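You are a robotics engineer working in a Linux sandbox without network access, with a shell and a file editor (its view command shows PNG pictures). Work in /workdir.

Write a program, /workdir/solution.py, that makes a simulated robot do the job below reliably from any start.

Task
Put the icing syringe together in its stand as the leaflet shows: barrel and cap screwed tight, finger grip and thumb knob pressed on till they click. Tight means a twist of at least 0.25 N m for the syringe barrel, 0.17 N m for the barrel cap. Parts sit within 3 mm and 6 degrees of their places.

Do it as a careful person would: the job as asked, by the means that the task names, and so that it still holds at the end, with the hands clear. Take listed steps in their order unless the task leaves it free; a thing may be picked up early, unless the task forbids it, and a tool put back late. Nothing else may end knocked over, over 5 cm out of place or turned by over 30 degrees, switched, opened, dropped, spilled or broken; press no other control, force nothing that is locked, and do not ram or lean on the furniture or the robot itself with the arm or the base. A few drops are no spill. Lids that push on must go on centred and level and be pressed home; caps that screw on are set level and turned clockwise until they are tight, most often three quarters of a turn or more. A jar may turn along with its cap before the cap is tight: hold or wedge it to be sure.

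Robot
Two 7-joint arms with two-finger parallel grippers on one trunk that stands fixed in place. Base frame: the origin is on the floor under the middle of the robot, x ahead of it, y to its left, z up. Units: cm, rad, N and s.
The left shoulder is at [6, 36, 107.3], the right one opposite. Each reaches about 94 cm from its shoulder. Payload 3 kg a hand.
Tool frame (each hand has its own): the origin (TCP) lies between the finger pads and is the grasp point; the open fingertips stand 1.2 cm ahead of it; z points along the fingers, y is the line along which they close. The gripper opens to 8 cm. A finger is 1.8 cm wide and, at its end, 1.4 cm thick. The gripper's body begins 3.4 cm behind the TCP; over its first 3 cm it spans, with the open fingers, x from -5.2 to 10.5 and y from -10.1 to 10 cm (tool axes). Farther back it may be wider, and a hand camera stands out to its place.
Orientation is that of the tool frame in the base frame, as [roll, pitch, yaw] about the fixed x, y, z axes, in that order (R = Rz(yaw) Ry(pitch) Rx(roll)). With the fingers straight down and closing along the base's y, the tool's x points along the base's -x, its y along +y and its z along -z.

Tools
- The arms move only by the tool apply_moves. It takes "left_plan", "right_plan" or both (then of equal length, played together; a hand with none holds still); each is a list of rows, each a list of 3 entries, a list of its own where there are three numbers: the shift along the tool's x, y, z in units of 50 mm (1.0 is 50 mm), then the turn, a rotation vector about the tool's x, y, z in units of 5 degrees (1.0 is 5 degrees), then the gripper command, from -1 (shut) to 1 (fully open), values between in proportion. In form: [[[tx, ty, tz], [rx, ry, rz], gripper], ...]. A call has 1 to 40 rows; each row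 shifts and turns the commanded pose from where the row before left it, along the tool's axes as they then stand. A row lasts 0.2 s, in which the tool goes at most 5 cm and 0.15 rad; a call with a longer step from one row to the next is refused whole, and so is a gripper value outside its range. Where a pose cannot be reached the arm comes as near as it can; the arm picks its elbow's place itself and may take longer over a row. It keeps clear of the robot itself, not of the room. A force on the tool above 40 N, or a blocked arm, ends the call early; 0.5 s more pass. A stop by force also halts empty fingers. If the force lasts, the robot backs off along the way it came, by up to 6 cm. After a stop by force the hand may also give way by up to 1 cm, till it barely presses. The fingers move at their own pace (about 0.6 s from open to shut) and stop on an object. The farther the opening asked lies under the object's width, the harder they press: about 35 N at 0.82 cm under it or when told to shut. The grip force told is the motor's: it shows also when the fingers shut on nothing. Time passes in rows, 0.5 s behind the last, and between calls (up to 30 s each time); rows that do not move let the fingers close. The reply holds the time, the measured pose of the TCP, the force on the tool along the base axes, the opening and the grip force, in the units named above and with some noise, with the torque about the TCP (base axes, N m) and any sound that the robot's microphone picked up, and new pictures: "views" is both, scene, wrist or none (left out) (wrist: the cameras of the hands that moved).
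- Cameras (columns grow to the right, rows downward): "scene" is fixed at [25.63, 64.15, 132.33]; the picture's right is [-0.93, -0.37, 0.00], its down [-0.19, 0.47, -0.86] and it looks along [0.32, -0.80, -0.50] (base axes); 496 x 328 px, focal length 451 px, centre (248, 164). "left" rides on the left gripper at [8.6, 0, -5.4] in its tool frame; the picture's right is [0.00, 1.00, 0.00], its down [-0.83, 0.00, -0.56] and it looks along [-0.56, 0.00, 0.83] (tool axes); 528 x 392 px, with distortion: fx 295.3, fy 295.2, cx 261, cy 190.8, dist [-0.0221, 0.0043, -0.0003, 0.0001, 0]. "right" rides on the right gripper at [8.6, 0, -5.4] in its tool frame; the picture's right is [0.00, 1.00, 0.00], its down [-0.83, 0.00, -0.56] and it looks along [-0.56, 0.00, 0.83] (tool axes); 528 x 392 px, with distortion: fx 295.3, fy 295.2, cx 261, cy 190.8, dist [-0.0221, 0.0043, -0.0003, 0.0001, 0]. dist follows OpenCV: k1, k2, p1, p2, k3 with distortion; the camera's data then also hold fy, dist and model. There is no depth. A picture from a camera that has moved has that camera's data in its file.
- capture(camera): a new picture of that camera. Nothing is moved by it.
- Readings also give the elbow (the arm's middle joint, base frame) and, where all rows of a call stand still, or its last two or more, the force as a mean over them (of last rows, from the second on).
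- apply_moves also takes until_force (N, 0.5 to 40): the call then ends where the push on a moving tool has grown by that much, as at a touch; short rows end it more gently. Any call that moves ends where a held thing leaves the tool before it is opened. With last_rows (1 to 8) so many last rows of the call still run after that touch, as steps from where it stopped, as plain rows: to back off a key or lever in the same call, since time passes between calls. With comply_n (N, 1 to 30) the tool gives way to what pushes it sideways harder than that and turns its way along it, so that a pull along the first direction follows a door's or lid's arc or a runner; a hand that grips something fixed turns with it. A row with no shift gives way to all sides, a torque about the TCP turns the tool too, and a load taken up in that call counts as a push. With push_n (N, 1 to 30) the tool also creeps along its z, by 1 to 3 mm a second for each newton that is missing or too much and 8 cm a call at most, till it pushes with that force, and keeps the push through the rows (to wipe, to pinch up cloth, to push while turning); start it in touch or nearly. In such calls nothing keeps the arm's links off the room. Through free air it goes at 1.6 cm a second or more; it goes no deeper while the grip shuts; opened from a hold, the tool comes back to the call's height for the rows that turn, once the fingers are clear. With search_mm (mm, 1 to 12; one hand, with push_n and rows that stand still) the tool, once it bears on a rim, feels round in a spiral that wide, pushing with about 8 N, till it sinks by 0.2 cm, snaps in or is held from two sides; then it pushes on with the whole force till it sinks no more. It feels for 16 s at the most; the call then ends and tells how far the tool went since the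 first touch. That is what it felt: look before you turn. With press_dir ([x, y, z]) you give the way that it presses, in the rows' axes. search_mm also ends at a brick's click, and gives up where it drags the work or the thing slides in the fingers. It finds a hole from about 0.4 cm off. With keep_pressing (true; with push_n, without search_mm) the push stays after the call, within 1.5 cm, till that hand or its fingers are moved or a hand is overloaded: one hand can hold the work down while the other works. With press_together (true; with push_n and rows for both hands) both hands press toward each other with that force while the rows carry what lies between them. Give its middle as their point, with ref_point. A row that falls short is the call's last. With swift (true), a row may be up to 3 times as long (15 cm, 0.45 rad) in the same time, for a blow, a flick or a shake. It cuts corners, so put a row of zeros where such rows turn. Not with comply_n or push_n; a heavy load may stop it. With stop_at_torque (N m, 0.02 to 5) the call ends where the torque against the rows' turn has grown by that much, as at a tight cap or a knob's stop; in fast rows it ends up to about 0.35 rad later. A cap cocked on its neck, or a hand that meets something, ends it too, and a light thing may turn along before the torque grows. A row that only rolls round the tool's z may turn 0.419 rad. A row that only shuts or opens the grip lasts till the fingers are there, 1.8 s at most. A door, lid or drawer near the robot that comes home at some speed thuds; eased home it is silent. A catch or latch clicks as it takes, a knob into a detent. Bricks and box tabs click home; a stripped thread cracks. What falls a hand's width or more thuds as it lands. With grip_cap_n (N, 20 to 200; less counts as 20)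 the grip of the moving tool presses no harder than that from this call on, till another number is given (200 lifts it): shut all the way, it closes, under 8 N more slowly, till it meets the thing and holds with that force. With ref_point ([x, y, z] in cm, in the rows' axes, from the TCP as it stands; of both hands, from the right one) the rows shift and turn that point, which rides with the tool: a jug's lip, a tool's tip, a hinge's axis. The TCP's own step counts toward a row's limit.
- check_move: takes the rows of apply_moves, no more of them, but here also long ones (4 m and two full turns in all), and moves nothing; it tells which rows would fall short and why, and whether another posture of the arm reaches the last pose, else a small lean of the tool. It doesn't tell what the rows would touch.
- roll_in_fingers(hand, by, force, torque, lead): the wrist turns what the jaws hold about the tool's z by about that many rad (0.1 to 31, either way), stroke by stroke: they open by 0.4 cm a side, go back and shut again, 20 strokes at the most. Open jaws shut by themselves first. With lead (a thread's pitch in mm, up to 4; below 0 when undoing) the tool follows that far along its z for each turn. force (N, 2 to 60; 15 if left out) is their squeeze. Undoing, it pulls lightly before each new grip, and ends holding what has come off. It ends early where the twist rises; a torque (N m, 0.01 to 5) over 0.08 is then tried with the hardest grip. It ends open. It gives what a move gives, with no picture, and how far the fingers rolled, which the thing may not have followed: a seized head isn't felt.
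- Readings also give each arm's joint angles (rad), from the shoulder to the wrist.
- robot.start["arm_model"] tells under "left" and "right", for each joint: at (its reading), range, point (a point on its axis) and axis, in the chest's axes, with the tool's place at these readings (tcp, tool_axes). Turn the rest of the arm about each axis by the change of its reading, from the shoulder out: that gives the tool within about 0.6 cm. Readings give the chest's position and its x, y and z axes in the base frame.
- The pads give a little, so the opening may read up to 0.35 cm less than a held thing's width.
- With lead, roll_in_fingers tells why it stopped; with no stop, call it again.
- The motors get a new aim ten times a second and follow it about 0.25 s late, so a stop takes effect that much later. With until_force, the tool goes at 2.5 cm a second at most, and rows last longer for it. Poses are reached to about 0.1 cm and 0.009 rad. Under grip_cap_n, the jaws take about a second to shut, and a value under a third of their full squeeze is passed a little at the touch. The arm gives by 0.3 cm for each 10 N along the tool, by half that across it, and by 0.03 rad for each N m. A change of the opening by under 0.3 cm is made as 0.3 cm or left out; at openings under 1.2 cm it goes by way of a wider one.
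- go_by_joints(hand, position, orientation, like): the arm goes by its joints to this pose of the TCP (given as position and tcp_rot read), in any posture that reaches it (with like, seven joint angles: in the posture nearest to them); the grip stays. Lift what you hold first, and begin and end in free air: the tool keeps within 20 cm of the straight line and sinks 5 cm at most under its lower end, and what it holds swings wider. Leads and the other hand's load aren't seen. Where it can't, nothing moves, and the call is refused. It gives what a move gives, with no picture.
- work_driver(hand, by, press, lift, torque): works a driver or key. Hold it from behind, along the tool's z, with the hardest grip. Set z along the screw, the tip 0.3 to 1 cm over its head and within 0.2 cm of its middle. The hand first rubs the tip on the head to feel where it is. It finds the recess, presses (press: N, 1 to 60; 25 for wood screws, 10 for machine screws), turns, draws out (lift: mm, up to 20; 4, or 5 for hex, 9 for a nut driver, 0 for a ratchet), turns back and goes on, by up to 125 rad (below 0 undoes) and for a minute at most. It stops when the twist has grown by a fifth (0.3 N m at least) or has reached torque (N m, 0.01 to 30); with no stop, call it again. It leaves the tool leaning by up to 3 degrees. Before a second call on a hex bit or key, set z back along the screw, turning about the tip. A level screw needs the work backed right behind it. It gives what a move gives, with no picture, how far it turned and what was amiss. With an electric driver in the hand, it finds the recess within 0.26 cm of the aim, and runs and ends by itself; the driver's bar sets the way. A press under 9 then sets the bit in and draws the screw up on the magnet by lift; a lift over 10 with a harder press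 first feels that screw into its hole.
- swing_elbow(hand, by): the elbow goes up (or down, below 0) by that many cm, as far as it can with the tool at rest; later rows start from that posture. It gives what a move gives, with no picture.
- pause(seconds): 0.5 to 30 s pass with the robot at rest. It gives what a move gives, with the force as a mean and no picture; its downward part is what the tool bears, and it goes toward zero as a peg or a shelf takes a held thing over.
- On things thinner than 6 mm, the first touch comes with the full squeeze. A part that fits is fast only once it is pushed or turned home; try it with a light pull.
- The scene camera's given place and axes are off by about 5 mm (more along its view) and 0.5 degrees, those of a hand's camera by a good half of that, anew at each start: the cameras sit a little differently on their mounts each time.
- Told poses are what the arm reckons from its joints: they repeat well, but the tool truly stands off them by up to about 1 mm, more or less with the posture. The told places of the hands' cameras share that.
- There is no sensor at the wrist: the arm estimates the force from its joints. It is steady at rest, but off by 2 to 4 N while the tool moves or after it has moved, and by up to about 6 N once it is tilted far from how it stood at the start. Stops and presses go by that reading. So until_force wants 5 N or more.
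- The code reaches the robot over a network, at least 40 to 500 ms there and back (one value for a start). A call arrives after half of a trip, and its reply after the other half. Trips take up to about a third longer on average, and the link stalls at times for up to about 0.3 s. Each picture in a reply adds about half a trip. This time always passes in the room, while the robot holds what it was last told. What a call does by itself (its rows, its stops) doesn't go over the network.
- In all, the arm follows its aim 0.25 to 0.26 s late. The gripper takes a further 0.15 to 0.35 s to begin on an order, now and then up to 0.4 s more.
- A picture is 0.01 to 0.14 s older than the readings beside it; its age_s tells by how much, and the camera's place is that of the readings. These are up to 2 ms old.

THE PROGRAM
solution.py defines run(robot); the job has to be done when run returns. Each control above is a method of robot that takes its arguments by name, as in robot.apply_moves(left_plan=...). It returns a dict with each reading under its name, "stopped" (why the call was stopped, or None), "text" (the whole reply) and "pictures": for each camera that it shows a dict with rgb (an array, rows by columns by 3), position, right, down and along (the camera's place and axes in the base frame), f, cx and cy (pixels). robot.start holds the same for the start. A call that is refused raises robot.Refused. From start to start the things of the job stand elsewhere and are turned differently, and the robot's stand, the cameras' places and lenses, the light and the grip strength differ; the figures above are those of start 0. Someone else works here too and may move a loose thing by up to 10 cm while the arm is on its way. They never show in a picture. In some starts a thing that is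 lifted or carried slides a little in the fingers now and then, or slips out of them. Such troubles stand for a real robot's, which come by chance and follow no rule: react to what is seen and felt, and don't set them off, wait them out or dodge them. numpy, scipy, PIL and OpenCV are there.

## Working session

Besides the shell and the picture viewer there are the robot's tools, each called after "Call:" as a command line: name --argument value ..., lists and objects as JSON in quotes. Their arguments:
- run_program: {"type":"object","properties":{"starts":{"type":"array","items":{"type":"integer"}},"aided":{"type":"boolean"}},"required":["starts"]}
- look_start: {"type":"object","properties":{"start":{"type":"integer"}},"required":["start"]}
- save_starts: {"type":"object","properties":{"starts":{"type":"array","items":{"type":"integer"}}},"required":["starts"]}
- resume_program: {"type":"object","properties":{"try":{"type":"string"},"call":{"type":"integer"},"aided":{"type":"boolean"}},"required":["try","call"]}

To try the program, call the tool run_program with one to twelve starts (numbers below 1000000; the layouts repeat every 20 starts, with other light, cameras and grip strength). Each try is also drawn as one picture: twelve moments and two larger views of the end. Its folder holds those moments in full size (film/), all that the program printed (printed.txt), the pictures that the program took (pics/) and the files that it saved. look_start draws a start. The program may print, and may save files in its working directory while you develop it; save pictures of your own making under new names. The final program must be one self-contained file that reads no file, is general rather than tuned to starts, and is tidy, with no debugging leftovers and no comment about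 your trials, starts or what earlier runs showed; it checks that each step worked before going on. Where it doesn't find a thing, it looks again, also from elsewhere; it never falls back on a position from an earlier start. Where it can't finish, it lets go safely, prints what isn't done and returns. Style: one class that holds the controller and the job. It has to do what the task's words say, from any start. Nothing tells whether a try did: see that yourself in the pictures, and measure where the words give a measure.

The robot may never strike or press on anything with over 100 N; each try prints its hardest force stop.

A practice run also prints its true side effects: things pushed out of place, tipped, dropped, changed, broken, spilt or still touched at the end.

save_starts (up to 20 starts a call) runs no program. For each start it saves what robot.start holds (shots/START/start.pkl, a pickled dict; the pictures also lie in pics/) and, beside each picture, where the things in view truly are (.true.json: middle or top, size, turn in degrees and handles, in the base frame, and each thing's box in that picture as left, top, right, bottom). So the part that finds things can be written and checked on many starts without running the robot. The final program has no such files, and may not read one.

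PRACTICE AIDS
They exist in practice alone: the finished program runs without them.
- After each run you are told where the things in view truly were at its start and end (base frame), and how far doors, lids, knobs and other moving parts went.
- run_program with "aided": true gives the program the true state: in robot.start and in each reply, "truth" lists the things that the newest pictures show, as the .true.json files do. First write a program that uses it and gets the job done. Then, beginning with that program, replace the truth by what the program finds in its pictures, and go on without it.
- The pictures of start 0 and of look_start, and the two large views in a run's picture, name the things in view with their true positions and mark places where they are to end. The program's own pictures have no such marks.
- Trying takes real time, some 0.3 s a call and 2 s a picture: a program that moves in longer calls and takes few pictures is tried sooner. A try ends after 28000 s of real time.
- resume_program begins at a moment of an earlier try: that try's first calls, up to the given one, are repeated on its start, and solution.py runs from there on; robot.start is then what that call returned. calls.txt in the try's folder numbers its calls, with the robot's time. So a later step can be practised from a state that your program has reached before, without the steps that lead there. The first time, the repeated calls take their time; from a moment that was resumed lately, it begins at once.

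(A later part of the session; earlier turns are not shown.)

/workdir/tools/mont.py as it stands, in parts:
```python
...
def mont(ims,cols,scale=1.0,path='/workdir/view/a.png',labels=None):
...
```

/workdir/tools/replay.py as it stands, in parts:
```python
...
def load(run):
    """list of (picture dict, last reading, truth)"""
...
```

```bash
cd /workdir && sed -n 275,500p src/5_job.py
```

```text
        guesses = search_table(name, views, known, cells, grounds, model)
        found, rounds = guesses[:1], 0 if name == 'stand' else 3
        while guesses and len(found) <= rounds and max(t.match * min(1, t.shown + 0.2) for t in found) < enough:
            found.append(search_round(guesses[0], views, known))
            found[-1].score *= found[-1].match > SURE
            guesses = [guess for guess in guesses if np.linalg.norm(middle_of(guess) - middle_of(guesses[0])) > 3]
        stand = self.things.get('stand')
        if name in self.carried and stand and np.linalg.norm(stand.pose[:2, 3] - near[:2]) < within:
            found.append(self.search_seat(name, views))
        found = [thing for thing in found if thing.match > least and thing.score > 0.6 * FAIR]
        if found:
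            self.things[name] = max(found, key=lambda thing: thing.score)
            self.complete(name, views)
        return bool(found)

    def search_seat(self, name, views):
        reach = min(PARTS[name].mouth - PARTS[name].seat, 3) + 1.6
        return search_stand(name, views, self.others(name), self.seat_pose(name, 0), reach)

    def complete(self, name, views):
        """What the outline alone does not tell: that a thing rests on the table, which end is its top, and how the
        seal's holder lies."""
        thing, holder, resting = self.things[name], self.things.get('holder'), rested(self.things[name], RESTING)
        shift, swing = difference(thing, resting.pose)
        if thing.slack is not RESTING and abs(shift[2]) < 0.9 and swing < 6:
            fit([resting], views, self.others(name))
            thing = self.things[name] = resting if resting.match > thing.match - 0.05 else thing
        if name == 'barrel' and lies(thing):
            thing = self.things[name] = slid_home(thing, views, self.others(name))
        if name == 'barrel' and barrel_upside(thing, views, self.others(name)) < -1:
            thing.pose = upended(thing)
        if name == 'knob' and knob_upside(thing, views, self.others(name)) < -0.1:
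            thing.pose = upended(thing)
            fit([thing], views, self.others(name))
        if name == 'seal' and thing.pose[2, 2] < 0:
            thing.pose = upended(thing)
        if name == 'seal' and abs(middle_of(thing)[2] - 0.3 - TABLE - PEG_HEIGHT) < 0.4:
            if not holder or np.linalg.norm((apply(holder.pose, -HOLDER_PEG * X) - thing.pose[:3, 3])[:2]) > 1:
                self.things['holder'] = find_holder(thing, views, self.others('holder'))

    def find(self, name):
        """Looks for a thing whose place is not known: round the hand, then over the whole table."""
        self.things.pop(name, None)
        if not self.load:
            self.openings[self.hand] = 8.0
        below = self.tool()[:3, 3] * (1, 1, 0) + TABLE * Z
        views = self.look_round(below, 42 if self.load else 34, 3)
        self.review(views)
        if self.search(name, views, SURE, below, MOVED) or self.search(name, views):
            return
        if self.load:
            self.set_down()
        views += self.sweep()
        self.review(views)
        if not self.search(name, views):
            raise RuntimeError(f'the {name} is not to be seen')

    def inspect(self, name):
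        """Looks at a thing anew, from near and from three sides."""
        middle = middle_of(self.things[name])
        self.use('left' if middle[1] > 0 else 'right')
        self.openings[self.hand] = 8.0
        views = self.look_round(middle, 22, 3)
        self.review(views, but=name)
        if not self.search(name, views, FAIR, middle, MOVED, 1.5 * SURE):
            self.find(name)

    def review(self, views, but=None):
        """Checks the things that these views show well, and looks anew for those that are no longer in their places."""
        gone = []
        for name, thing in self.things.items():
            if name not in ('holder', but):
                trial = altered(thing)
                fit([trial], views, self.others(name), (3, 1.5))
                if trial.shown > 0.7 and trial.match < 0.8 * FAIR:
                    gone.append(name)
        for name in gone:
            self.search(name, views, SURE, middle_of(self.things[name]), MOVED)

    def track(self, name, views):
        """Measures a thing in close views; tells whether it was where it had been thought to be."""
        thing = self.things[name]
        before = thing.pose
        fit([thing], views, self.others(name), (7, 4.5, 3, 2, 1.5, 1, 0.8))
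        if thing.match < FAIR:
            if not self.search(name, views, FAIR + 0.04, middle_of(thing), MOVED):
                self.find(name)
                return False
        elif thing.match < SURE:
            self.search(name, views, thing.match + 0.08, middle_of(thing), 4)
        self.complete(name, views)
        self.review(views, but=name)
        thing = self.things[name]
        thing.pose = aligned(thing.pose, before, LOOKS[name][1])
        shift, swing = difference(thing, before)
        return np.linalg.norm(shift) < 0.8 and swing < 17

    def check_hold(self, views):
        """Measures how the load sits in the fingers, for it may have slid or swung."""
        load, views, trials = self.load, [from_tool(view) for view in views], []
        downward, model = unit(-self.tool()[2, :3] * (1, 0, 1)), HELD_SHAPES[load.name]
        if load.name == 'seal':  # it is soft, and may be squashed between the fingers
            across, squash = load.hold[1, :3], max(0, 1 - self.reading('opening') / 3.85)
            model = shape([solid @ (np.eye(3) - squash * np.outer(across, across)) for solid in model.solids])
        for swing, slide in product((0, 12, -12, 25, -25), (0, 0.35, 0.7, 1.2)):
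            pose = frame(slide * downward, turn(Y, swing)) @ load.hold
            trials.append(make_thing(load.name, pose, GRIPPED, model))
            fit(trials[-1:], views, (), (6, 4, 3, 2, 1.5, 1))
        best = max(trials, key=lambda trial: trial.match + 0.06 * (trial is trials[0]))
        best.pose = aligned(best.pose, load.hold, LOOKS[load.name][1])
        shift, swing = difference(best, load.hold)
        if best.match > FAIR and (np.linalg.norm(shift) > 0.22 or swing > 2.5):
            load.hold = best.pose

    def survey(self):
        """Finds the table, the leaflets and the parts, and measures how the cameras sit on the hands."""
        self.hand = 'right'
        self.use('left')
        views = self.sweep()
        for camera in self.cameras.values():
            camera.wood = wood_chroma([v for v in views if v.camera is camera])
        self.map_room(views)
        if not self.search('stand', views, 0.2):
            self.find('stand')
        for name in ('ring', 'cap', 'knob'):
            self.search(name, views, 0.2)
        close = []
        for hand in ('right', 'left'):
            self.use(hand)
            close += self.look_round(self.things['stand'].pose[:3, 3] + 4 * Z, 23, 3)
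        marks = {name: rested(thing, PINNED) for name, thing in self.things.items() if abs(thing.pose[2, 2]) > 0.99}
        cameras = list(self.cameras.values())
        for _ in range(2):
            fit(list(marks.values()), views + close, self.leaflets, (5, 4, 3, 2, 1.5, 1, 0.8), cameras)
        if marks['stand'].match < 0.9 * SURE:
            raise RuntimeError('the views of the stand do not agree')
        self.things = {'stand': altered(marks['stand'], slack=RESTING)}
        for name in ('ring', 'cap', 'knob', 'barrel', 'plunger', 'grip', 'nozzle', 'seal'):
            self.search(name, views)
        self.map_room(views)

    def map_room(self, views):
        """The table's top, and a height map of what is not part of the job: leaflets, wall and clutter."""
        wood, seen = wood_cells(views)
        self.table, self.leaflets = table_top(wood), find_leaflets(views, wood, seen)
        heights = cv2.morphologyEx(height_map(self.leaflets), cv2.MORPH_CLOSE, np.ones((3, 3)))
        for leaflet in self.leaflets:
            heights[map_cells(leaflet.pose[:3, 3] + 7.25 * X)[0]:] = TABLE + 100
        known = widened(height_map(self.things.values(), heights), 2)[map_cells(CELLS)] > TABLE + 1
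        clutter = (cv2.erode(self.table.astype(np.uint8), np.ones((5, 5))) > 0) & seen & (wood < 0.4) & ~known
        for height in np.arange(1.5, 12, 1.5):
            cells = map_cells(CELLS[clutter])
            heights[cells] = np.maximum(heights[cells], TABLE + height + 0.5)
            clutter &= wood_cells(views, height)[0] < 0.4
        self.backdrop = heights

    # ------------------------------------------------------------ taking parts up

    def grasp_grid(self, name, density):
        """Slants off a part's axis, spins about it, and offsets along the fingers; at a density above 0, scattered."""
        period = LOOKS[name][1]
        spins = np.arange(0, 360, period) if period else heading(self.things[name].pose[2]) + np.arange(0, 360, 15)
        grid = np.array(list(product(range(-165, 181, 15), spins, [0])) * max(1, density * (40 if period else 6)))
        return (grid + (density > 0) * self.chance.uniform(-1, 1, grid.shape) * (7.5, 0 if period else 7.5, 0.2)).T

    def grasps(self, name, density):
        """The ways to pinch a part across its axis from above, cheapest first.
        For a tight spot (density above 0) more of them are tried, with the fingers less open, and also askew: the part
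        then turns into line as they close."""
        thing, maps, found = self.things[name], self.maps([name]), []
        slants, spins, backs = self.grasp_grid(name, density)
        skews, gap = ((0, 10, -10, 20, -20), 0.9) if density else ((0,), FINGER_GAP)
        for (kind, (height, behind, width)), skew in product(enumerate(PARTS[name].holds), skews):
            opening = width / np.cos(np.radians(skew)) + 1.9 * np.tan(np.radians(abs(skew))) + gap
            flats, cloud = 30 if name == 'ring' and width < CORNERS else 0, hand_cloud(opening)
            axes = turn(Z, spins + flats) @ turn(Y, slants) @ DOWN
            grasps = frame(height * Z, axes) @ frame(np.outer(behind + backs, -Z))
            poses = spun(thing.pose @ grasps, apply(thing.pose, height * Z), skew)
            index = np.flatnonzero((poses[:, 2, 2] < -0.3) & (abs(poses[:, 2, 1]) < 0.55))
            index = index[clearance(poses[index], cloud, maps[:1]) > 0][:150 * max(1, density)]
            index = index[~brushes(poses[index], opening, thing)]
            for hand in SIDE:
                costs = self.rate(hand, poses[index], cloud, maps) + 0.3 * (hand != self.hand)
                costs += 6 * abs(poses[index, 2, 1]) + 2 * (1 + poses[index, 2, 2]) + abs(skew) / 20
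                found += [Record(hand=hand, approach=np.linalg.inv(thing.pose) @ poses[i], opening=opening, cost=cost,
                                 hold=np.linalg.inv(grasps[i]), kind=kind, slant=abs(slants[i]), width=width,
                                 rest=None, shift=None) for i, cost in zip(index, costs) if cost < np.inf]
        return sorted(found, key=lambda grasp: grasp.cost)

    def seat_pose(self, name, spin):
        """Where a part belongs, turned by spin about the stand's axis."""
        stand, spec = self.things['stand'].pose, PARTS[name]
        return frame((*apply(stand, 6 * Z)[:2], TABLE + spec.seat), turn(Z, heading(stand[:3, 0]) + spin))

    def seat_spin(self, name, hand, hold, width):
        """The best turn at which a hand can put in a part held like this, and its cost."""
        spins, spec = np.arange(0, 360, LOOKS[name][1] or 15), PARTS[name]
        if name == 'grip':  # its wings go across two flats, as near as can be to the way the leaflet shows them
            spins = spins + 60 * round((90 - heading(self.things['stand'].pose[:3, 0])) / 60)
        poses = raised(self.seat_pose(name, spins), max(1, spec.short)) @ np.linalg.inv(hold)
        cloud, maps = hand_cloud(width + FINGER_GAP), self.maps(['stand', name])
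        cost = self.rate(hand, poses, cloud, maps, 170 if name in self.turned else 0)
        cost += self.rate(hand, raised(poses, spec.mouth - spec.seat + 1.5), cloud, maps)
        cost[clearance(poses, cloud, [widened(height_map([self.things['stand']]), 0.25)]) == 0] = np.inf
        return spins[cost.argmin()], cost.min() / 2

    def open_room(self, name):
        """For each cell: how far it lies from things other than this one, and how far from the table's edge."""
        taken = self.maps([name], [0.25])[0][map_cells(CELLS)] > TABLE + 0.2
        return [cv2.distanceTransform(free.astype(np.uint8), cv2.DIST_L2, 5) * CELL for free in (~taken, self.table)]

    def free_spots(self, name):
        """Places with room round them, far from the table's edge and near the stand, and what each costs."""
        room, inland = self.open_room(name)
        stand = self.things['stand'].pose[:2, 3] if 'stand' in self.things else self.tool()[:2, 3]
        score = np.minimum(room, 9) + np.minimum(inland, 10) - 0.1 * np.linalg.norm(CELLS - stand, axis=-1)
        score += 2.5 * ramp(inland, 10, 18) - 6 * ramp(CELLS[..., 0], 55, 75)
        score[(room < 4) | (inland < 4)] = -9
        return [(CELLS[cell], (score.max() - score[cell]) / 3) for cell in peaks(score, 6, 6) if score[cell] > -9]

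    def rest_pose(self, name, hand, hold, width, tilt, spots, may_brush=False):
        """The best pose in which a hand can let go of a part held like this, and its cost. The part is tilted so about
        the fingers' line; it may fall the last bit, and farther where it is to stand on its edge."""
        if not spots:
            return None, np.inf
        leans = turn(Y, [tilt, -tilt] if tilt else [0]) @ turn(Z, 90 - heading(hold[1]))
```

```bash
cd /workdir && sed -n 500,690p src/5_job.py
```

```text
        leans = turn(Y, [tilt, -tilt] if tilt else [0]) @ turn(Z, 90 - heading(hold[1]))
        axes = (turn(Z, np.arange(0, 360, 20))[:, None] @ leans).reshape(-1, 3, 3)
        model, falls = SHAPES[name], (0, 1, 2) if tilt > 90 else (0, 0.3)
        shifts = np.c_[-(axes @ model.middle)[:, :2], np.full(len(axes), TABLE - (model.skin @ axes[0, 2]).min())]
        rests = np.concatenate([frame(shifts + (*spot, fall), axes) for (spot, _), fall in product(spots, falls)])
        poses = rests @ np.linalg.inv(hold)
        cost = self.rate(hand, poses, hand_cloud(width + FINGER_GAP), self.maps([name]))
        cost += np.repeat([extra + 3 * fall for (_, extra), fall in product(spots, falls)], len(axes))
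        cost += (tilt >= 90) * 2 * self.chance.random(len(cost))  # so that a pose that is of no use is not taken twice
        for i in np.argsort(cost)[:8]:
            if may_brush or not brushes(poses[[i]], width + FINGER_GAP, make_thing(name, rests[i]))[0]:
                return rests[i], cost[i]
        return None, np.inf

    def direct_grasp(self, name, grasps):
        """The best of these grasps that serves to put the part in, if any."""
        best, least = None, np.inf
        for grasp in sorted(grasps, key=lambda grasp: grasp.cost + grasp.slant / 15):
            cost = grasp.cost + grasp.slant / 15
            if grasp.kind == 0 and grasp.slant <= PARTS[name].slant + 1 and cost < least:
                cost += self.seat_spin(name, grasp.hand, grasp.hold, grasp.width)[1]
                best, least = (grasp, cost) if cost < least else (best, least)
        return best

    def relay_grasp(self, name, grasps):
        """The best of these grasps that serves to set the part down, at the first of its tilts that can be had."""
        best, least, spots = None, np.inf, self.free_spots(name)
        for tilt in PARTS[name].tilts:
            for grasp in grasps[:20]:
                if grasp.cost < least:
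                    cost = grasp.cost + self.rest_pose(name, grasp.hand, grasp.hold, grasp.width, tilt, spots)[1]
                    best, least = (altered(grasp, rest=tilt), cost) if cost < least else (best, least)
            if best:
                return best

    def plan_grasp(self, name):
        """The grasp to take: one to put the part in with, or else one to set it down in a better pose."""
        for density in (0, 1, 5):
            kinds = {}
            for grasp in self.grasps(name, density):
                kinds.setdefault((grasp.hand, grasp.kind, round(heading(grasp.hold[::2, 2]) / 15)), grasp)
            grasps = list(kinds.values())
            best = self.direct_grasp(name, grasps) or self.relay_grasp(name, grasps)
            if best:
                return best

    def lanes(self, name):
        """Shifts that would bring a part into the open, and what each costs; the best first.
        A part that lies goes rather along its axis, and a squat one so that it tips onto its bottom."""
        thing, (bare, wide), inland = self.things[name], self.maps([name], [0, 0.75]), self.open_room(name)[1]
        points, middle, axis, lanes = apply(thing.pose, thing.shape.skin[::4]), middle_of(thing), thing.pose[:3, 2], []
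        for bearing, length in product(heading(axis) + np.arange(0, 360, 15), (3, 5, 8, 11)):
            ahead = turn(Z, bearing)[:, 0]
            way = points + np.arange(1, length + 1)[:, None, None] * ahead
            blocked = (way[..., 2] + 0.3 < bare[map_cells(way)]).mean(1).max()
            if blocked < 0.15 and inland[table_cells(way[-1])].min() > 2:
                grasps = pointing_down(middle + length * ahead + Z, np.arange(0, 360, 30))
                crowded = 1 - clearance(grasps, hand_cloud(5)[::3], [wide]).mean()
                askew = 1 + ahead @ axis if PARTS[name].tilts is SQUAT else 1 - abs(ahead @ axis)
                lanes.append((length * ahead, 8 * crowded + 20 * blocked + 2 * askew * lies(thing) + 0.1 * length))
        return sorted(lanes, key=lambda lane: lane[1])

    def fingertip_spots(self, thing, ahead, drags, count):
        """Random spots behind a part, or just over its top, from which a fingertip can move it; and their run-ups."""
        points, middle, draw = apply(thing.pose, thing.shape.skin), middle_of(thing), self.chance.uniform
        if drags:
            top = points[points[:, 2] > points[:, 2].max() - 0.15]
            return self.chance.choice(top, count) + 0.45 * Z, np.zeros(count)
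        aside, tall = np.cross(Z, ahead), np.ptp(points[:, 2])
        behind, gaps = ((points - middle) @ ahead)[abs((points - middle) @ aside) < 1.8].min(), draw(1.2, 3.2, count)
        spots = middle + np.outer(behind - gaps, ahead) + np.outer(draw(-0.7, 0.7, count), aside)
        tips_over = PARTS[thing.name].tilts is SQUAT and lies(thing)
        heights = 0.6 * tall if tips_over else draw(0, 0.6 * tall if tall < 5 else 1, count)
        spots[:, 2] = points[:, 2].min() + 0.2 + heights
        return spots, gaps - 0.7

    def plan_shove(self, name):
        """The best way to get a part into the open with the shut fingers, or with the lower of the open ones:
        pushed from behind, or else dragged by its top."""
        thing, maps, best, count = self.things[name], self.maps([name]), Record(cost=np.inf), 600
        for (shift, extra), opening, drags in product(self.lanes(name), (0, 8), (False, True)):
            extra, cloud = extra + opening / 8 + 5 * drags, hand_cloud(opening)
            if extra + 3 > best.cost:
                continue
            leans = self.chance.normal(0, 0.4, (count, 3)) * (1, 1, 0)
            axes = exp(leans) @ turn(Z, self.chance.uniform(0, 360, count)) @ DOWN
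            spots, runups = self.fingertip_spots(thing, unit(shift), drags, count)
            poses, ways = frame(spots - lowest_tip(axes, opening), axes), shift + np.outer(runups, unit(shift))
            index = np.flatnonzero(clearance(raised(poses, -0.6 * drags), cloud[::4], maps[:1]))[:80]
            index = index[~brushes(poses[index], opening, thing)]
            for hand in SIDE if len(index) else ():
                cost = extra + 2 * np.linalg.norm(leans[index], axis=1)
                for share in (0, 0.5, 1):
                    cost += self.rate(hand, frame(share * ways[index]) @ poses[index], cloud, maps) / 3
                if cost.min() < best.cost:
                    i = index[cost.argmin()]
                    best = Record(hand=hand, approach=np.linalg.inv(thing.pose) @ poses[i], opening=opening,
                                  shift=ways[i], drags=drags, cost=cost.min())
        if best.cost == np.inf:
            raise RuntimeError(f'there is no way to get at the {name}')
        return best

    def plan_tipping(self, name):
        """No grasp fits the finger grip on its edge; a rising push with the shut fingers tips it onto its bottom."""
        thing, cloud, maps = self.things[name], hand_cloud(0), self.maps([name])
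        if name != 'grip' or abs(thing.pose[2, 2]) > 0.8:
            return None
        ahead = -unit(thing.pose[:3, 2] * (1, 1, 0))
        start, way = (*(middle_of(thing) - 3.4 * ahead)[:2], TABLE + 1.9), 6.5 * ahead + 2.2 * Z
        poses, plans = pointing_down(start, heading(ahead) + np.arange(0, 360, 90)), []
        for hand in SIDE:
            costs = sum(self.rate(hand, frame(share * way) @ poses, cloud, maps) for share in (0, 0.5, 1))
            plans += [Record(hand=hand, approach=np.linalg.inv(thing.pose) @ pose, opening=0, shift=way, drags=False,
                             cost=cost) for pose, cost in zip(poses, costs + (0, 3, 0, 3)) if cost < np.inf]
        return min(plans, key=lambda plan: plan.cost, default=None)

    def reach_for(self, name):
        """Brings the fingers round a part, or up to one that has to be pushed first. Returns the plan and its goal."""
        for round_ in range(6):
            for needed in ('stand', name):
                if needed not in self.things:
                    self.find(needed)
            plan, thing = self.plan_grasp(name), self.things[name]
            if not plan and not round_:
                self.inspect(name)
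                continue
            plan = plan or self.plan_tipping(name) or self.plan_shove(name)
            self.use(plan.hand)
            self.openings[self.hand] = min(plan.opening, 8.0)
            if self.track(name, self.look_twice(raised(thing.pose @ plan.approach, 8), middle_of(thing))):
                goal = self.things[name].pose @ plan.approach
                if clearance(goal[None], self.cloud(), self.maps([name], [0]))[0]:
                    break
        else:
            raise RuntimeError(f'the {name} is not where it seemed to be')
        self.settle(raised(goal, 2.5 if plan.shift is None else 6))
        self.descend(goal, 7)
        if np.linalg.norm((self.tool() - goal)[:3, 3]) > 0.3:
            raise RuntimeError(f'the fingers met something on their way to the {name}')
        return plan, goal

    def shove(self, name, plan):
        start = self.tool()
        if plan.drags:
            self.descend(raised(start, -0.8), 5)
            self.push(self.rows(self.line(self.tool(), frame(plan.shift) @ self.tool(), 0.6)), 5)
        else:
            self.descend(frame(plan.shift) @ start, 12)
            self.move(self.line(self.tool(), frame(-0.3 * unit(plan.shift)) @ self.tool(), 1))
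        self.things[name].pose = frame(0.8 * (self.tool() - start)[:3, 3] * (1, 1, 0)) @ self.things[name].pose
        self.rise(7)

    def pick(self, name):
        """Takes a part up. The load's rest is the tilt at which it has to be set down for a new grasp, or None."""
        for _ in range(4):
            plan, goal = self.reach_for(name)
            if plan.shift is None:
                break
            self.shove(name, plan)
        else:
            raise RuntimeError(f'the {name} stays in a tight spot')
        if name == 'seal' and (self.failures or name in self.carried):  # the fingertips must go right down beside it
            self.descend(raised(goal, -0.35), 5, 0.08)
        self.close_on(plan.width, PARTS[name].squeeze, PARTS[name].shut)
        miss = (np.linalg.inv(goal) @ self.tool())[:3, 3] * (1, 0, 1)
        self.load = Record(name=name, width=plan.width, hold=frame(-miss) @ plan.hold, rest=plan.rest, tried=0)
        self.carried.add(name)
        del self.things[name]
        self.rise(3)

    def set_down(self):
        """Sets the load down on a free spot of the table, at the planned tilt or else the first that can be had."""
        load, spots = self.load, self.free_spots(self.load.name)
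        tilts = sorted(PARTS[load.name].tilts, key=lambda tilt: tilt != load.rest)
        for may_brush, tilt in product((False, True), tilts):
            rest, cost = self.rest_pose(load.name, self.hand, load.hold, load.width, tilt, spots, may_brush)
            if cost < np.inf:
                break
        else:
            raise RuntimeError(f'there is no place to set the {load.name} down')
        self.travel(raised(rest, 2.5) @ np.linalg.inv(load.hold))
        self.check_hold([self.look()])
        self.descend(raised(rest, 1) @ np.linalg.inv(load.hold), 7)
        self.descend(raised(rest, -0.5) @ np.linalg.inv(load.hold), 5)
        self.set_opening(load.width + FINGER_GAP)
        self.things[load.name] = make_thing(load.name, rest, TUMBLED if tilt % 90 else RESTING)
        self.rise(6)

    # ------------------------------------------------------------ putting parts in

    def stack_shape(self):
```

```bash
cd /workdir && cat src/1_geometry.py && cat tools/worlds.py tools/plain.py
```

```text
"""Puts the icing syringe together in its stand.

The hand cameras find the parts by colour and measure them by fitting shape models to their edges. Grasps and paths
are chosen against a height map of the table. Each step is checked by height, force, sound and picture, and is done
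again where it failed. Units: cm, N, N m; angles in degrees unless they come from the robot.
"""
from functools import lru_cache
from itertools import product
from types import SimpleNamespace as Record

import cv2
import numpy as np
from scipy.spatial.transform import Rotation

cv2.setNumThreads(1)

TABLE = 74.0
X, Y, Z = np.eye(3)


# ---------------------------------------------------------------- frames

def unit(v):
    return v / np.maximum(np.linalg.norm(v, axis=-1, keepdims=True), 1e-9)


def turn(axis, degrees):
    """Rotation matrix (or matrices) about a unit axis."""
    return Rotation.from_rotvec(np.multiply.outer(np.radians(degrees), axis)).as_matrix()


def exp(vector):
    return Rotation.from_rotvec(vector).as_matrix()


def log(matrix):
    return Rotation.from_matrix(matrix).as_rotvec()


def frame(position=(0, 0, 0), axes=np.eye(3)):
    """Pose matrix (or matrices) from a position and axes."""
    position, axes = np.asarray(position, float), np.asarray(axes)
    pose = np.tile(np.eye(4), np.broadcast_shapes(position.shape[:-1], axes.shape[:-2]) + (1, 1))
    pose[..., :3, :3], pose[..., :3, 3] = axes, position
    return pose


def apply(pose, points):
    return points @ pose[:3, :3].T + pose[:3, 3]


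def square(columns):
    """The rotation matrix nearest to three rounded axes."""
    u, _, v = np.linalg.svd(np.array(columns, float).T)
    return u @ v


def angle(a, b):
    return np.degrees(np.arccos(np.clip(np.dot(unit(a), unit(b)), -1, 1)))


def heading(v):
    return np.degrees(np.arctan2(v[1], v[0]))


def wrap(degrees, period=360):
    return (degrees + period / 2) % period - period / 2


def aligned(pose, like, period):
    """The pose of a thing that looks the same after each period (0: after any turn), turned nearest to another."""
    spin = heading(like[:3, 0] @ pose[:3, :3])
    return pose @ frame(axes=turn(Z, period * round(spin / period) if period else spin))


def ramp(value, low, high):
    return np.clip((value - low) / (high - low), 0, 1)


# ---------------------------------------------------------------- shapes
# A solid is a grid of vertices, closed both ways: a row for each corner of its profile, a column for each step round.

def lathe(profile, place=np.eye(4), steps=36):
    """Solid of revolution from (radius, height) corners; a third entry makes that corner a hexagon."""
    a = np.arange(steps) * 2 * np.pi / steps
    hexagon, circle = 1 / np.cos((a + np.pi / 6) % (np.pi / 3) - np.pi / 6), 2 / (1 + np.cos(np.pi / steps))
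    radii = [max(r, 1e-3) * (hexagon if flats else circle) for r, _, *flats in profile]
    return apply(place, np.array([np.c_[r * np.cos(a), r * np.sin(a), np.full(steps, corner[1])]
                                  for r, corner in zip(radii, profile)]))


def prism(corners, x0, x1, pieces=1):
    """Solid with a cross-section of (y, z) corners, drawn out along x."""
    corners = np.array(corners, float)
    loop = np.concatenate([np.linspace(a, b, pieces, endpoint=False) for a, b in zip(corners, np.roll(corners, -1, 0))])
    hub = loop.mean(0) + 1e-3 * (loop - loop.mean(0))
    rows = [(x0, hub)] + [(x, loop) for x in np.linspace(x0, x1, pieces + 1)] + [(x1, hub)]
    return np.array([np.c_[np.full(len(loop), x), section] for x, section in rows])


def block(x0, x1, y0, y1, z0, z1):
    return prism([(y0, z0), (y1, z0), (y1, z1), (y0, z1)], x0, x1)


def faces(solids):
    return np.concatenate([np.stack([v, np.roll(v, -1, 1), np.roll(v, (-1, -1), (0, 1)), np.roll(v, -1, 0)], 2)
                           .reshape(-1, 4, 3) for v in solids])


def skin(solids, gap):
    """Points on the surface, about gap apart."""
    points = []
    for a, b, c, d in faces(solids):
        s, t = (np.linspace(0, 1, int(max(np.linalg.norm(p), np.linalg.norm(q)) / gap) + 2)[:, None]
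                for p, q in ((b - a, c - d), (d - a, c - b)))
        points.append(((a + s * (b - a))[:, None] * (1 - t) + (d + s * (c - d))[:, None] * t).reshape(-1, 3))
    points = np.concatenate(points)
    return points[np.unique(np.round(points / gap * 1.3).astype(int), axis=0, return_index=True)[1]]


def shape(solids, gap=0.45):
    """What the picture fit needs of a thing: faces, and points along its edges with the two normals there."""
    starts, ends, normals = [], [], []
    for v in solids:
        right, up = np.roll(v, -1, 1), np.roll(v, -1, 0)
        normal = unit(np.cross(np.roll(right, -1, 0) - v, up - right))
        for end, beside in ((right, np.roll(normal, 1, 0)), (up, np.roll(normal, 1, 1))):
            edge = (np.linalg.norm(end - v, axis=-1) > 0.06) & ((normal * beside).sum(-1) < 0.9999)
            starts.append(v[edge]), ends.append(end[edge]), normals.append(np.stack([normal, beside], 2)[edge])
    starts, ends, normals = map(np.concatenate, (starts, ends, normals))
    count = np.ceil(np.linalg.norm(ends - starts, axis=1) / gap).astype(int)
    edge = np.repeat(np.arange(len(count)), count)
    along = ((ends - starts) / count[:, None])[edge]
    at = starts[edge] + along * (np.concatenate([np.arange(n) for n in count]) + 0.5)[:, None]
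    surface = skin(solids, 0.225)
    middle = (surface.min(0) + surface.max(0)) / 2
    return Record(solids=solids, faces=faces(solids), at=at, along=along, normals=normals[edge],
                  sharp=normals[edge].prod(1).sum(1) < 0.87, skin=surface, middle=middle,
                  radius=np.linalg.norm(surface - middle, axis=1).max())


def hand_solids(opening):
    """The hand in the tool frame: two fingers, body, box, camera, its stalk, and the wrist."""
    finger = np.array([(0, 1.2), (0, -0.6), (1, -2.2), (1, -3.4), (2.7, -3.4), (2.7, -2.2), (1.45, 0), (1.45, 1.2)])
    finger = finger + (opening / 2, 0)
    return [prism(finger, -0.95, 0.95), prism(finger[::-1] * (-1, 1), -0.95, 0.95),
            block(-2.2, 2.2, -10.2, 10.2, -15, -3.4), block(-5.3, -2.2, -1.7, 1.7, -8, -4.2),
            block(7.3, 10.8, -1.5, 1.5, -8.2, -4.4), block(2.2, 9, -1.5, 1.5, -11, -7),
            lathe([(0, -28), (6, -28), (6, -15), (4.6, -11), (0, -11)], steps=12)]


HEX = True
HOLDER_PEG, PEG_HEIGHT = 3.6, 4.1  # how far the seal's peg is from the holder's middle; how high the seal lies on it
SOLIDS = {
    'stand': [lathe([(0, 0), (5.8, 0), (5.8, 0.85), (5.55, 1.15), (0, 1.15)]),
              lathe([(1.4, 5), (3.7, 5), (3.7, 6.5), (2.75, 6.5, HEX), (2.55, 6.3, HEX), (2.55, 5.6, HEX),
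                     (1.4, 5.6)])],
    'ring': [lathe([(1.05, 0), (2.5, 0, HEX), (2.5, 2.1, HEX), (2.2, 2.1), (2.05, 1.95), (2.05, 0.33), (1.05, 0.33)])],
    'nozzle': [lathe([(0, 0), (0.5, 0), (0.96, 3), (1.95, 3), (1.95, 3.2), (1.04, 3.2), (1.04, 5.65), (0.8, 5.65),
                      (0.8, 2.5), (0, 2.5)])],
    'seal': [lathe([(1.23, 0.02), (1.95, 0.02), (1.95, 0.58), (1.23, 0.58)])],
    'barrel': [lathe([(1.72, 0), (1.97, 0), (1.97, 1), (1.89, 1.3), (1.89, 8.7), (1.97, 9), (1.97, 10), (1.72, 10)])],
    'plunger': [lathe([(0, 0), (1.6, 0), (1.6, 1.7), (0.5, 1.7), (0.5, 12.45), (0.35, 12.45), (0.35, 13.45),
                       (0, 13.45)])],
    'cap': [lathe([(2.05, 0), (2.5, 0), (2.5, 1.58), (1, 1.58), (1, 2.75), (0.57, 2.75), (0.57, 1.2), (2.05, 1.2)])],
    'grip': [lathe([(1.04, 0), (1.5, 0), (1.5, 1.15), (1.04, 1.15)])] +
            [lathe([(1.03, -0.4), (1.31, -0.4), (1.31, 0.4), (1.03, 0.4)], frame((x, 0, 1.32), turn(X, 90)), 24)
             for x in (-2.62, 2.62)],
    'knob': [lathe([(0.37, 0), (1.4, 0), (1.4, 1.45), (0.7, 1.72), (0, 1.8), (0, 1), (0.37, 1)])],
    'rod': [lathe([(0, -3), (0.5, -3), (0.5, -1), (0.35, -1), (0.35, 0), (0, 0)])],
    'holder': [block(-6.5, 6.5, -3, 3, 0, 3.6),
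               lathe([(1.2, 3.6), (1.25, 3.6), (1.25, 3.61), (1.2, 3.61)], frame(HOLDER_PEG * X)),
               lathe([(0, 3.6), (1.5, 3.6), (1.5, 4.1), (1.1, 4.1), (1.1, 4.4), (0, 4.4)], frame(-HOLDER_PEG * X))],
    'leaflet': [prism([(-7.25, 0), (7.25, 0), (7.25, 28.7)], -21, 21, 10)],
}
import sys,time,pickle,glob; sys.path[:0]=['/workdir/tools']
exec(''.join(open(f).read() for f in sorted(glob.glob('/workdir/src/[1-9]_*.py'))))
from data import *
def views_of(S,cams):
    out=[]
    for s in S:
        h=s['cam']; rd=s['rd']; out.append(make_view(s['pic'],cams[h],rd[h+'_opening'],frame(rd[h+'_position'],Rotation.from_euler('xyz',rd[h+'_tcp_rot']).as_matrix())))
    return out
def world(s,fresh=False):
    st=pickle.load(open('/workdir/shots/%d/start.pkl'%s,'rb')); job=SyringeJob(Record(start=st)); f='/tmp/world%d.pkl'%s
    job.now=dict(st)
    for h,a in job.arms.items():
        q=np.array([st[h+'_joint angles']]); g=pointing_down((34,59*a.side,108),-55*a.side,15); s0,s1=stance(a,job.tool(h)),stance(a,g)
        q=postures(a,q[0],s0,s1[None])[0]
        job.now[h+'_joint angles']=q[0].tolist(); job.now[h+'_position']=g[:3,3].tolist(); job.now[h+'_tcp_rot']=Rotation.from_matrix(g[:3,:3]).as_euler('xyz').tolist()
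    import os
    if os.path.exists(f) and not fresh:
        th,lf,job.table,job.backdrop=pickle.load(open(f,'rb')); job.things={n:make_thing(n,p) for n,p in th.items()}; job.leaflets=[make_thing('leaflet',p) for p in lf]; return job
    S=shots(s); A=views_of(S,job.cameras); job.cameras['right'].wood=wood_chroma(A[2:5]); job.cameras['left'].wood=wood_chroma(A[8:11]); V=A[2:5]+A[8:11]
    job.map_room(V)
    for n in('stand','ring','cap','knob'): job.search(n,V,0.2)
    fit(list(job.things.values()),A[2:],job.leaflets,(5,4,3,2,1.5,1,.8),list(job.cameras.values()))
    job.things={'stand':job.things['stand']}
    for n in ('ring', 'cap', 'knob', 'barrel', 'plunger', 'grip', 'nozzle', 'seal'): job.search(n,V)
    if s==0: job.things['plunger']=make_thing('plunger',frame((*alltruth(S)['syringe plunger']['centre'][:2],74)))
    job.map_room(V)
    pickle.dump(({n:t.pose for n,t in job.things.items()},[t.pose for t in job.leaflets],job.table,job.backdrop),open(f,'wb')); return job
if __name__=='__main__':
  for s in map(int,sys.argv[1:]):
    job=world(s); o=''; t0=time.time()
    for n in PARTS:
        try:
            g=job.plan_grasp(n); o+='%s %s%d/%d%s %.1f%s  '%(n[:4],g.hand[0],g.kind,g.slant,'' if abs(g.opening-g.width-1.2)<.01 else 'T',g.cost,'' if g.rest is None else ' R%d'%g.rest)
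        except (RuntimeError,KeyError,AttributeError) as e: o+=n+' FAIL %r  '%e
        job.things.pop(n,None); job.note_seated(n,0)
    print(s,'%.0fs'%(time.time()-t0),o,flush=True)
# views of an unaided run
import sys,glob,json; sys.path[:0]=['/workdir/tools']
exec(''.join(open(f).read() for f in sorted(glob.glob('/workdir/src/[1-9]_*.py'))))
from mont import mont
CAM=frame(CAMERA_PLACE,square([[0,1,0],[-.83,0,-.56],[-.56,0,.83]]))
def load_plain(run,opening=4.):
    cams={h:Record(mount=np.eye(4),wood=None) for h in SIDE}; V={}
    for f in sorted(f for f in glob.glob('/workdir/runs/%s/pics/*.json'%run) if 'scene' not in f and '/000_' not in f):
        p=json.load(open(f)); p['rgb']=cv2.imread(f[:-4]+'png')[...,::-1].copy(); n,h=f.split('/')[-1][:-5].split('_')
        told=frame(p['position'],square([p['right'],p['down'],p['along']]))
        V[int(n)]=make_view(p,cams[h],8. if len(V)<14 else opening,told@np.linalg.inv(CAM)); V[int(n)].hand=h
    L=list(V.values())
    for h,c in cams.items(): c.wood=wood_chroma([v for v in L[:8] if v.hand==h])
    return V,cams
def job_for(run,s):
    import pickle
    V,cams=load_plain(run); L=list(V.values())
    job=SyringeJob(Record(start=pickle.load(open('/workdir/shots/%d/start.pkl'%s,'rb')))); job.cameras=cams
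    views,close=L[:8],L[8:14]; job.map_room(views)
    for n in('stand','ring','cap','knob'): job.search(n,views,0.2)
    marks={n:rested(t,PINNED) for n,t in job.things.items() if abs(t.pose[2,2])>.99}
    for _ in range(2): fit(list(marks.values()),views+close,job.leaflets,(5,4,3,2,1.5,1,.8),list(cams.values()))
    job.things={'stand':altered(marks['stand'],slack=RESTING)}
    for v in L: v.pose=v.told@v.camera.mount
    return job,V
def desc(t): return '%s at %s tilt %.0f m %.2f sh %.2f'%(t.name,np.round(middle_of(t),2).tolist(),angle(t.pose[:3,2],Z),t.match,t.shown)+(' score %.2f'%t.score if hasattr(t,'score') else '')
def draw(v,things,crop=None,scale=2):
    im=cv2.resize(v.rgb,None,fx=scale,fy=scale,interpolation=cv2.INTER_CUBIC)
    for t in things:
        i,_=outline(t,v,())
        for p in project(v,apply(t.pose,t.shape.at[i])): cv2.circle(im,tuple(((p+.5)*scale-.5).round().astype(int)),1,(0,255,0),-1)
    return im if crop is None else im[crop[1]*scale:crop[3]*scale,crop[0]*scale:crop[2]*scale]
```

```bash
cd /workdir && cat runs/044_start249/calls.txt | cut -c1-170 | sed -n 1,140p; cat runs/044_start249/printed.txt; ls runs/044_start249/pics | head -80
```

```text
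1 0.3 s check_move
2 4.0 s apply_moves
3 4.5 s check_move
4 8.5 s apply_moves
5 8.9 s capture
6 9.7 s check_move
7 11.4 s apply_moves
8 11.8 s capture
9 12.6 s check_move
10 14.3 s apply_moves
11 14.8 s capture
12 15.5 s check_move
13 17.4 s apply_moves
14 17.8 s capture
15 18.5 s check_move
16 23.5 s apply_moves
17 24.0 s check_move
18 27.7 s apply_moves
19 28.2 s capture
20 28.9 s check_move
21 30.9 s apply_moves
22 31.3 s capture
23 32.0 s check_move
24 34.5 s apply_moves
25 35.0 s capture
26 35.7 s check_move
27 37.7 s apply_moves
28 38.1 s capture
29 54.9 s check_move
30 59.1 s apply_moves
31 59.6 s capture
32 60.3 s check_move
33 63.9 s apply_moves
34 64.3 s capture
35 65.1 s check_move
36 68.5 s apply_moves
37 68.9 s capture
38 69.7 s check_move
39 74.4 s apply_moves
40 74.9 s check_move
41 79.2 s apply_moves
42 79.6 s capture
43 80.3 s check_move
44 84.2 s apply_moves
45 84.7 s capture
46 85.4 s check_move
47 90.1 s apply_moves
48 90.6 s capture
49 110.7 s check_move
50 114.7 s apply_moves
51 115.2 s capture
52 115.9 s check_move
53 119.1 s apply_moves
54 119.5 s capture
55 121.6 s apply_moves
56 123.9 s apply_moves
57 125.5 s apply_moves
58 127.0 s apply_moves
59 127.6 s check_move
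60 129.4 s apply_moves
61 132.0 s apply_moves
62 132.5 s check_move
63 135.1 s apply_moves
64 135.5 s capture
65 136.3 s check_move
66 140.6 s apply_moves
67 141.1 s capture
68 141.8 s check_move
69 146.1 s apply_moves
70 146.6 s capture
71 151.4 s check_move
72 155.2 s apply_moves
73 155.7 s check_move
74 161.0 s apply_moves
75 161.4 s capture
76 162.1 s check_move
77 165.3 s apply_moves
78 165.8 s capture
79 168.6 s apply_moves
80 170.9 s apply_moves
81 173.1 s apply_moves
82 174.6 s apply_moves
83 175.2 s check_move
84 180.4 s apply_moves
85 180.8 s capture
86 183.1 s apply_moves
87 185.1 s apply_moves
88 186.7 s apply_moves
89 188.4 s apply_moves
90 189.1 s check_move
91 191.5 s apply_moves
92 191.9 s capture
93 192.6 s check_move
94 195.8 s apply_moves
95 196.2 s capture
96 198.5 s apply_moves
97 200.8 s apply_moves
98 202.9 s apply_moves
99 204.5 s apply_moves
100 205.0 s check_move
101 207.4 s apply_moves
102 207.9 s capture
103 208.6 s check_move
104 211.8 s apply_moves
105 212.3 s capture
106 214.6 s apply_moves
107 216.8 s apply_moves
108 218.4 s apply_moves
109 220.2 s apply_moves
110 220.8 s check_move
111 223.2 s apply_moves
112 223.7 s capture
113 224.4 s check_move
114 227.6 s apply_moves
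115 228.1 s capture
116 233.6 s check_move
117 238.4 s apply_moves
118 238.9 s check_move
119 243.9 s apply_moves
120 244.4 s capture
121 248.4 s check_move
122 253.5 s apply_moves
123 254.0 s check_move
124 263.8 s apply_moves
125 264.3 s capture
126 267.2 s apply_moves
127 273.5 s check_move
128 280.0 s apply_moves
129 280.5 s check_move
130 285.5 s apply_moves
131 286.0 s capture
132 295.6 s check_move
133 301.0 s apply_moves
134 301.5 s capture
135 302.2 s check_move
136 304.6 s apply_moves
137 305.0 s capture
138 306.9 s apply_moves
139 310.9 s apply_moves
140 312.6 s apply_moves
Not done: nozzle, seal, barrel, plunger, cap, grip, knob; there is no way to get at the nozzle.
000_left.json
000_left.png
000_right.json
000_right.png
000_scene.json
000_scene.png
006_left.json
006_left.png
009_left.json
009_left.png
013_left.json
013_left.png
016_left.json
016_left.png
022_right.json
022_right.png
026_right.json
026_right.png
030_right.json
030_right.png
033_right.json
033_right.png
037_right.json
037_right.png
041_right.json
041_right.png
045_right.json
045_right.png
051_left.json
051_left.png
055_left.json
055_left.png
060_left.json
060_left.png
064_left.json
064_left.png
068_left.json
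068_left.png
080_left.json
080_left.png
084_left.json
084_left.png
087_left.json
087_left.png
094_right.json
094_right.png
097_right.json
097_right.png
106_right.json
106_right.png
114_right.json
114_right.png
117_right.json
117_right.png
125_right.json
125_right.png
128_right.json
128_right.png
136_right.json
136_right.png
140_right.json
140_right.png
146_left.json
146_left.png
152_right.json
152_right.png
159_left.json
159_left.png
163_left.json
163_left.png
166_left.json
166_left.png
175_left.json
175_left.png
178_left.json
178_left.png
181_left.json
181_left.png
183_left.json
183_left.png
```

```bash
cd /workdir && sed -n 255,300p runs/044_start248/calls.txt | cut -c1-200; cat runs/044_start248/printed.txt; sed -n 268,276p src/5_job.py
```

```text
255 486.4 s capture
256 486.8 s check_move
257 492.8 s apply_moves
258 493.0 s capture
259 498.9 s check_move
260 505.4 s apply_moves
261 505.6 s capture
262 506.1 s check_move
263 508.8 s apply_moves
264 509.1 s capture
265 511.0 s apply_moves
266 513.1 s apply_moves
267 514.9 s apply_moves
268 516.2 s apply_moves
269 516.5 s check_move
270 521.1 s apply_moves
271 521.3 s capture
272 521.7 s check_move
273 526.1 s apply_moves
274 526.3 s capture
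275 528.4 s apply_moves
276 531.1 s apply_moves
277 532.5 s apply_moves
278 534.0 s apply_moves
279 536.4 s apply_moves
280 538.8 s apply_moves
281 540.4 s apply_moves
282 541.3 s apply_moves
283 542.3 s apply_moves
284 543.3 s apply_moves
285 544.2 s apply_moves
286 545.2 s apply_moves
287 546.2 s apply_moves
288 546.5 s check_move
289 546.7 s check_move
290 547.0 s check_move
291 547.2 s check_move
292 547.5 s check_move
293 547.8 s check_move
294 548.7 s apply_moves
295 553.5 s go_by_joints
296 553.7 s check_move
297 556.5 s apply_moves
Not done: nozzle, seal, barrel, plunger, cap, grip, knob; there is no room for the hand.

    def search(self, name, views, least=FAIR, near=(0, 0), within=np.inf, enough=1.2 * SURE):
        """Looks for a thing in these views, within so far of a place, and notes its pose; tells whether it is there.
        Where no resting pose fits well enough, the likeliest spots are tried at any tilt."""
        known, grounds = self.others(name), (PEG_HEIGHT, 0) if name == 'seal' else (0,)
        model = self.stack_shape() if name == 'stand' else SHAPES[name]
        cells = self.table & (np.linalg.norm(CELLS - near[:2], axis=-1) < within)
        guesses = search_table(name, views, known, cells, grounds, model)
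        found, rounds = guesses[:1], 0 if name == 'stand' else 3
```

```bash
cd /workdir && sed -n 141,330p runs/044_start249/calls.txt | awk '{printf "%s:%s(%s) ", $1,$4,$2}' ; ls runs/044_start249/pics | grep png | tail -50 | tr '\n' ' '; cat tools/mont.py; cat > /tmp/p249.py <<'E'
import json,glob,numpy as np
for f in sorted(glob.glob('/workdir/runs/044_start249/pics/*.json'))[17:]:
    p=json.load(open(f)); print(f.split('/')[-1], np.round(p['position'],1), np.round(p['along'],2))
E
python3 /tmp/p249.py
```

```text
141:apply_moves(317.4) 142:apply_moves(319.2) 143:check_move(319.8) 144:apply_moves(323.5) 145:capture(324.0) 146:check_move(324.7) 147:apply_moves(328.2) 148:capture(328.7) 149:apply_moves(340.1) 150:capture(343.2) 151:apply_moves(353.3) 152:capture(356.4) 153:apply_moves(365.0) 154:capture(367.8) 155:apply_moves(374.7) 156:capture(377.4) 157:apply_moves(384.3) 158:capture(387.0) 159:apply_moves(393.6) 160:capture(396.4) 161:apply_moves(403.6) 162:capture(406.4) 163:apply_moves(413.1) 164:capture(415.9) 165:apply_moves(422.7) 166:capture(425.5) 167:apply_moves(432.2) 168:capture(434.5) 169:apply_moves(441.0) 170:check_move(441.5) 171:apply_moves(445.5) 000_left.png 000_right.png 000_scene.png 006_left.png 009_left.png 013_left.png 016_left.png 022_right.png 026_right.png 030_right.png 033_right.png 037_right.png 041_right.png 045_right.png 051_left.png 055_left.png 060_left.png 064_left.png 068_left.png 080_left.png 084_left.png 087_left.png 094_right.png 097_right.png 106_right.png 114_right.png 117_right.png 125_right.png 128_right.png 136_right.png 140_right.png 146_left.png 152_right.png 159_left.png 163_left.png 166_left.png 175_left.png 178_left.png 181_left.png 183_left.png 186_left.png 188_left.png 191_left.png 193_left.png 195_left.png 198_left.png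 200_left.png 203_left.png import sys,pickle,numpy as np,cv2
def mont(ims,cols,scale=1.0,path='/workdir/view/a.png',labels=None):
    ims=[cv2.resize(i,None,fx=scale,fy=scale,interpolation=cv2.INTER_CUBIC) if scale!=1 else i.copy() for i in ims]
    h=max(i.shape[0] for i in ims); w=max(i.shape[1] for i in ims); rows=-(-len(ims)//cols)
    W=np.zeros((rows*h,cols*w,3),np.uint8)
    for k,i in enumerate(ims):
        i=np.ascontiguousarray(i)
        if labels: cv2.putText(i,str(labels[k]),(3,13),0,0.45,(0,0,0),3); cv2.putText(i,str(labels[k]),(3,13),0,0.45,(255,255,0),1)
        W[k//cols*h:k//cols*h+i.shape[0],k%cols*w:k%cols*w+i.shape[1]]=i
    cv2.imwrite(path,W[...,::-1])
064_left.json [48.1  5.8 89.8] [-0.4   0.39 -0.83]
068_left.json [48.9 16.7 89.8] [-0.46 -0.33 -0.83]
080_left.json [ 60.8  -4.3 105. ] [-0.32  0.27 -0.91]
084_left.json [ 52.8   9.2 107.6] [-0.07 -0.14 -0.99]
087_left.json [ 37.2   9.4 105.2] [ 0.38 -0.14 -0.91]
094_right.json [50.5  1.  88.7] [-0.22  0.52 -0.83]
097_right.json [55.6 11.  88.8] [-0.55 -0.13 -0.83]
106_right.json [ 51.  -27.   83.1] [ 0.43  0.37 -0.82]
114_right.json [ 57.7 -30.   89.9] [-0.01  0.56 -0.83]
117_right.json [ 49.1 -22.9  92.8] [ 0.56  0.1  -0.83]
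125_right.json [48.4  1.3 90.9] [ 0.54 -0.15 -0.83]
128_right.json [52.9 -8.8 93.8] [ 0.25  0.5  -0.83]
136_right.json [60.3 -8.9 96.1] [-0.23  0.52 -0.83]
140_right.json [49.7 -5.8 93.1] [ 0.46  0.32 -0.83]
146_left.json [74.2 22.8 98.5] [-0.16  0.   -0.99]
152_right.json [ 69.8  22.  103.6] [ 0.42  0.22 -0.88]
159_left.json [74.4 23.  98.6] [-0.16  0.   -0.99]
163_left.json [62.4 28.7 95.3] [ 0.17 -0.52 -0.84]
166_left.json [66.5 31.9 98.3] [-0.12 -0.53 -0.84]
175_left.json [54.4 28.1 96.4] [ 0.56 -0.07 -0.83]
178_left.json [62.5 35.6 93.4] [ 0.02 -0.56 -0.83]
181_left.json [ 62.5  35.7 100.4] [ 0.02 -0.56 -0.83]
183_left.json [ 62.5  35.7 107.3] [ 0.02 -0.56 -0.83]
186_left.json [ 62.5  35.7 113.5] [ 0.02 -0.56 -0.83]
188_left.json [ 62.5  35.7 113.5] [ 0.02 -0.56 -0.83]
191_left.json [ 62.5  35.7 113.5] [ 0.02 -0.56 -0.83]
193_left.json [ 62.5  35.7 113.5] [ 0.02 -0.56 -0.83]
195_left.json [ 62.5  35.7 113.5] [ 0.02 -0.56 -0.83]
198_left.json [ 62.5  35.7 113.5] [ 0.02 -0.56 -0.83]
200_left.json [ 62.5  35.7 113.5] [ 0.02 -0.56 -0.83]
203_left.json [ 62.5  35.7 113.5] [ 0.02 -0.56 -0.83]
```

```bash
cd /workdir && cat > /tmp/m.py <<'E'
import sys,cv2; sys.path[:0]=['/workdir/tools']
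from mont import mont
n=['146_left','152_right','159_left','163_left','166_left','175_left','178_left','181_left','000_scene']
mont([cv2.imread('/workdir/runs/044_start249/pics/%s.png'%k)[...,::-1] for k in n],3,1.0,labels=n)
E
python3 /tmp/m.py
```

```text
(no output)
```

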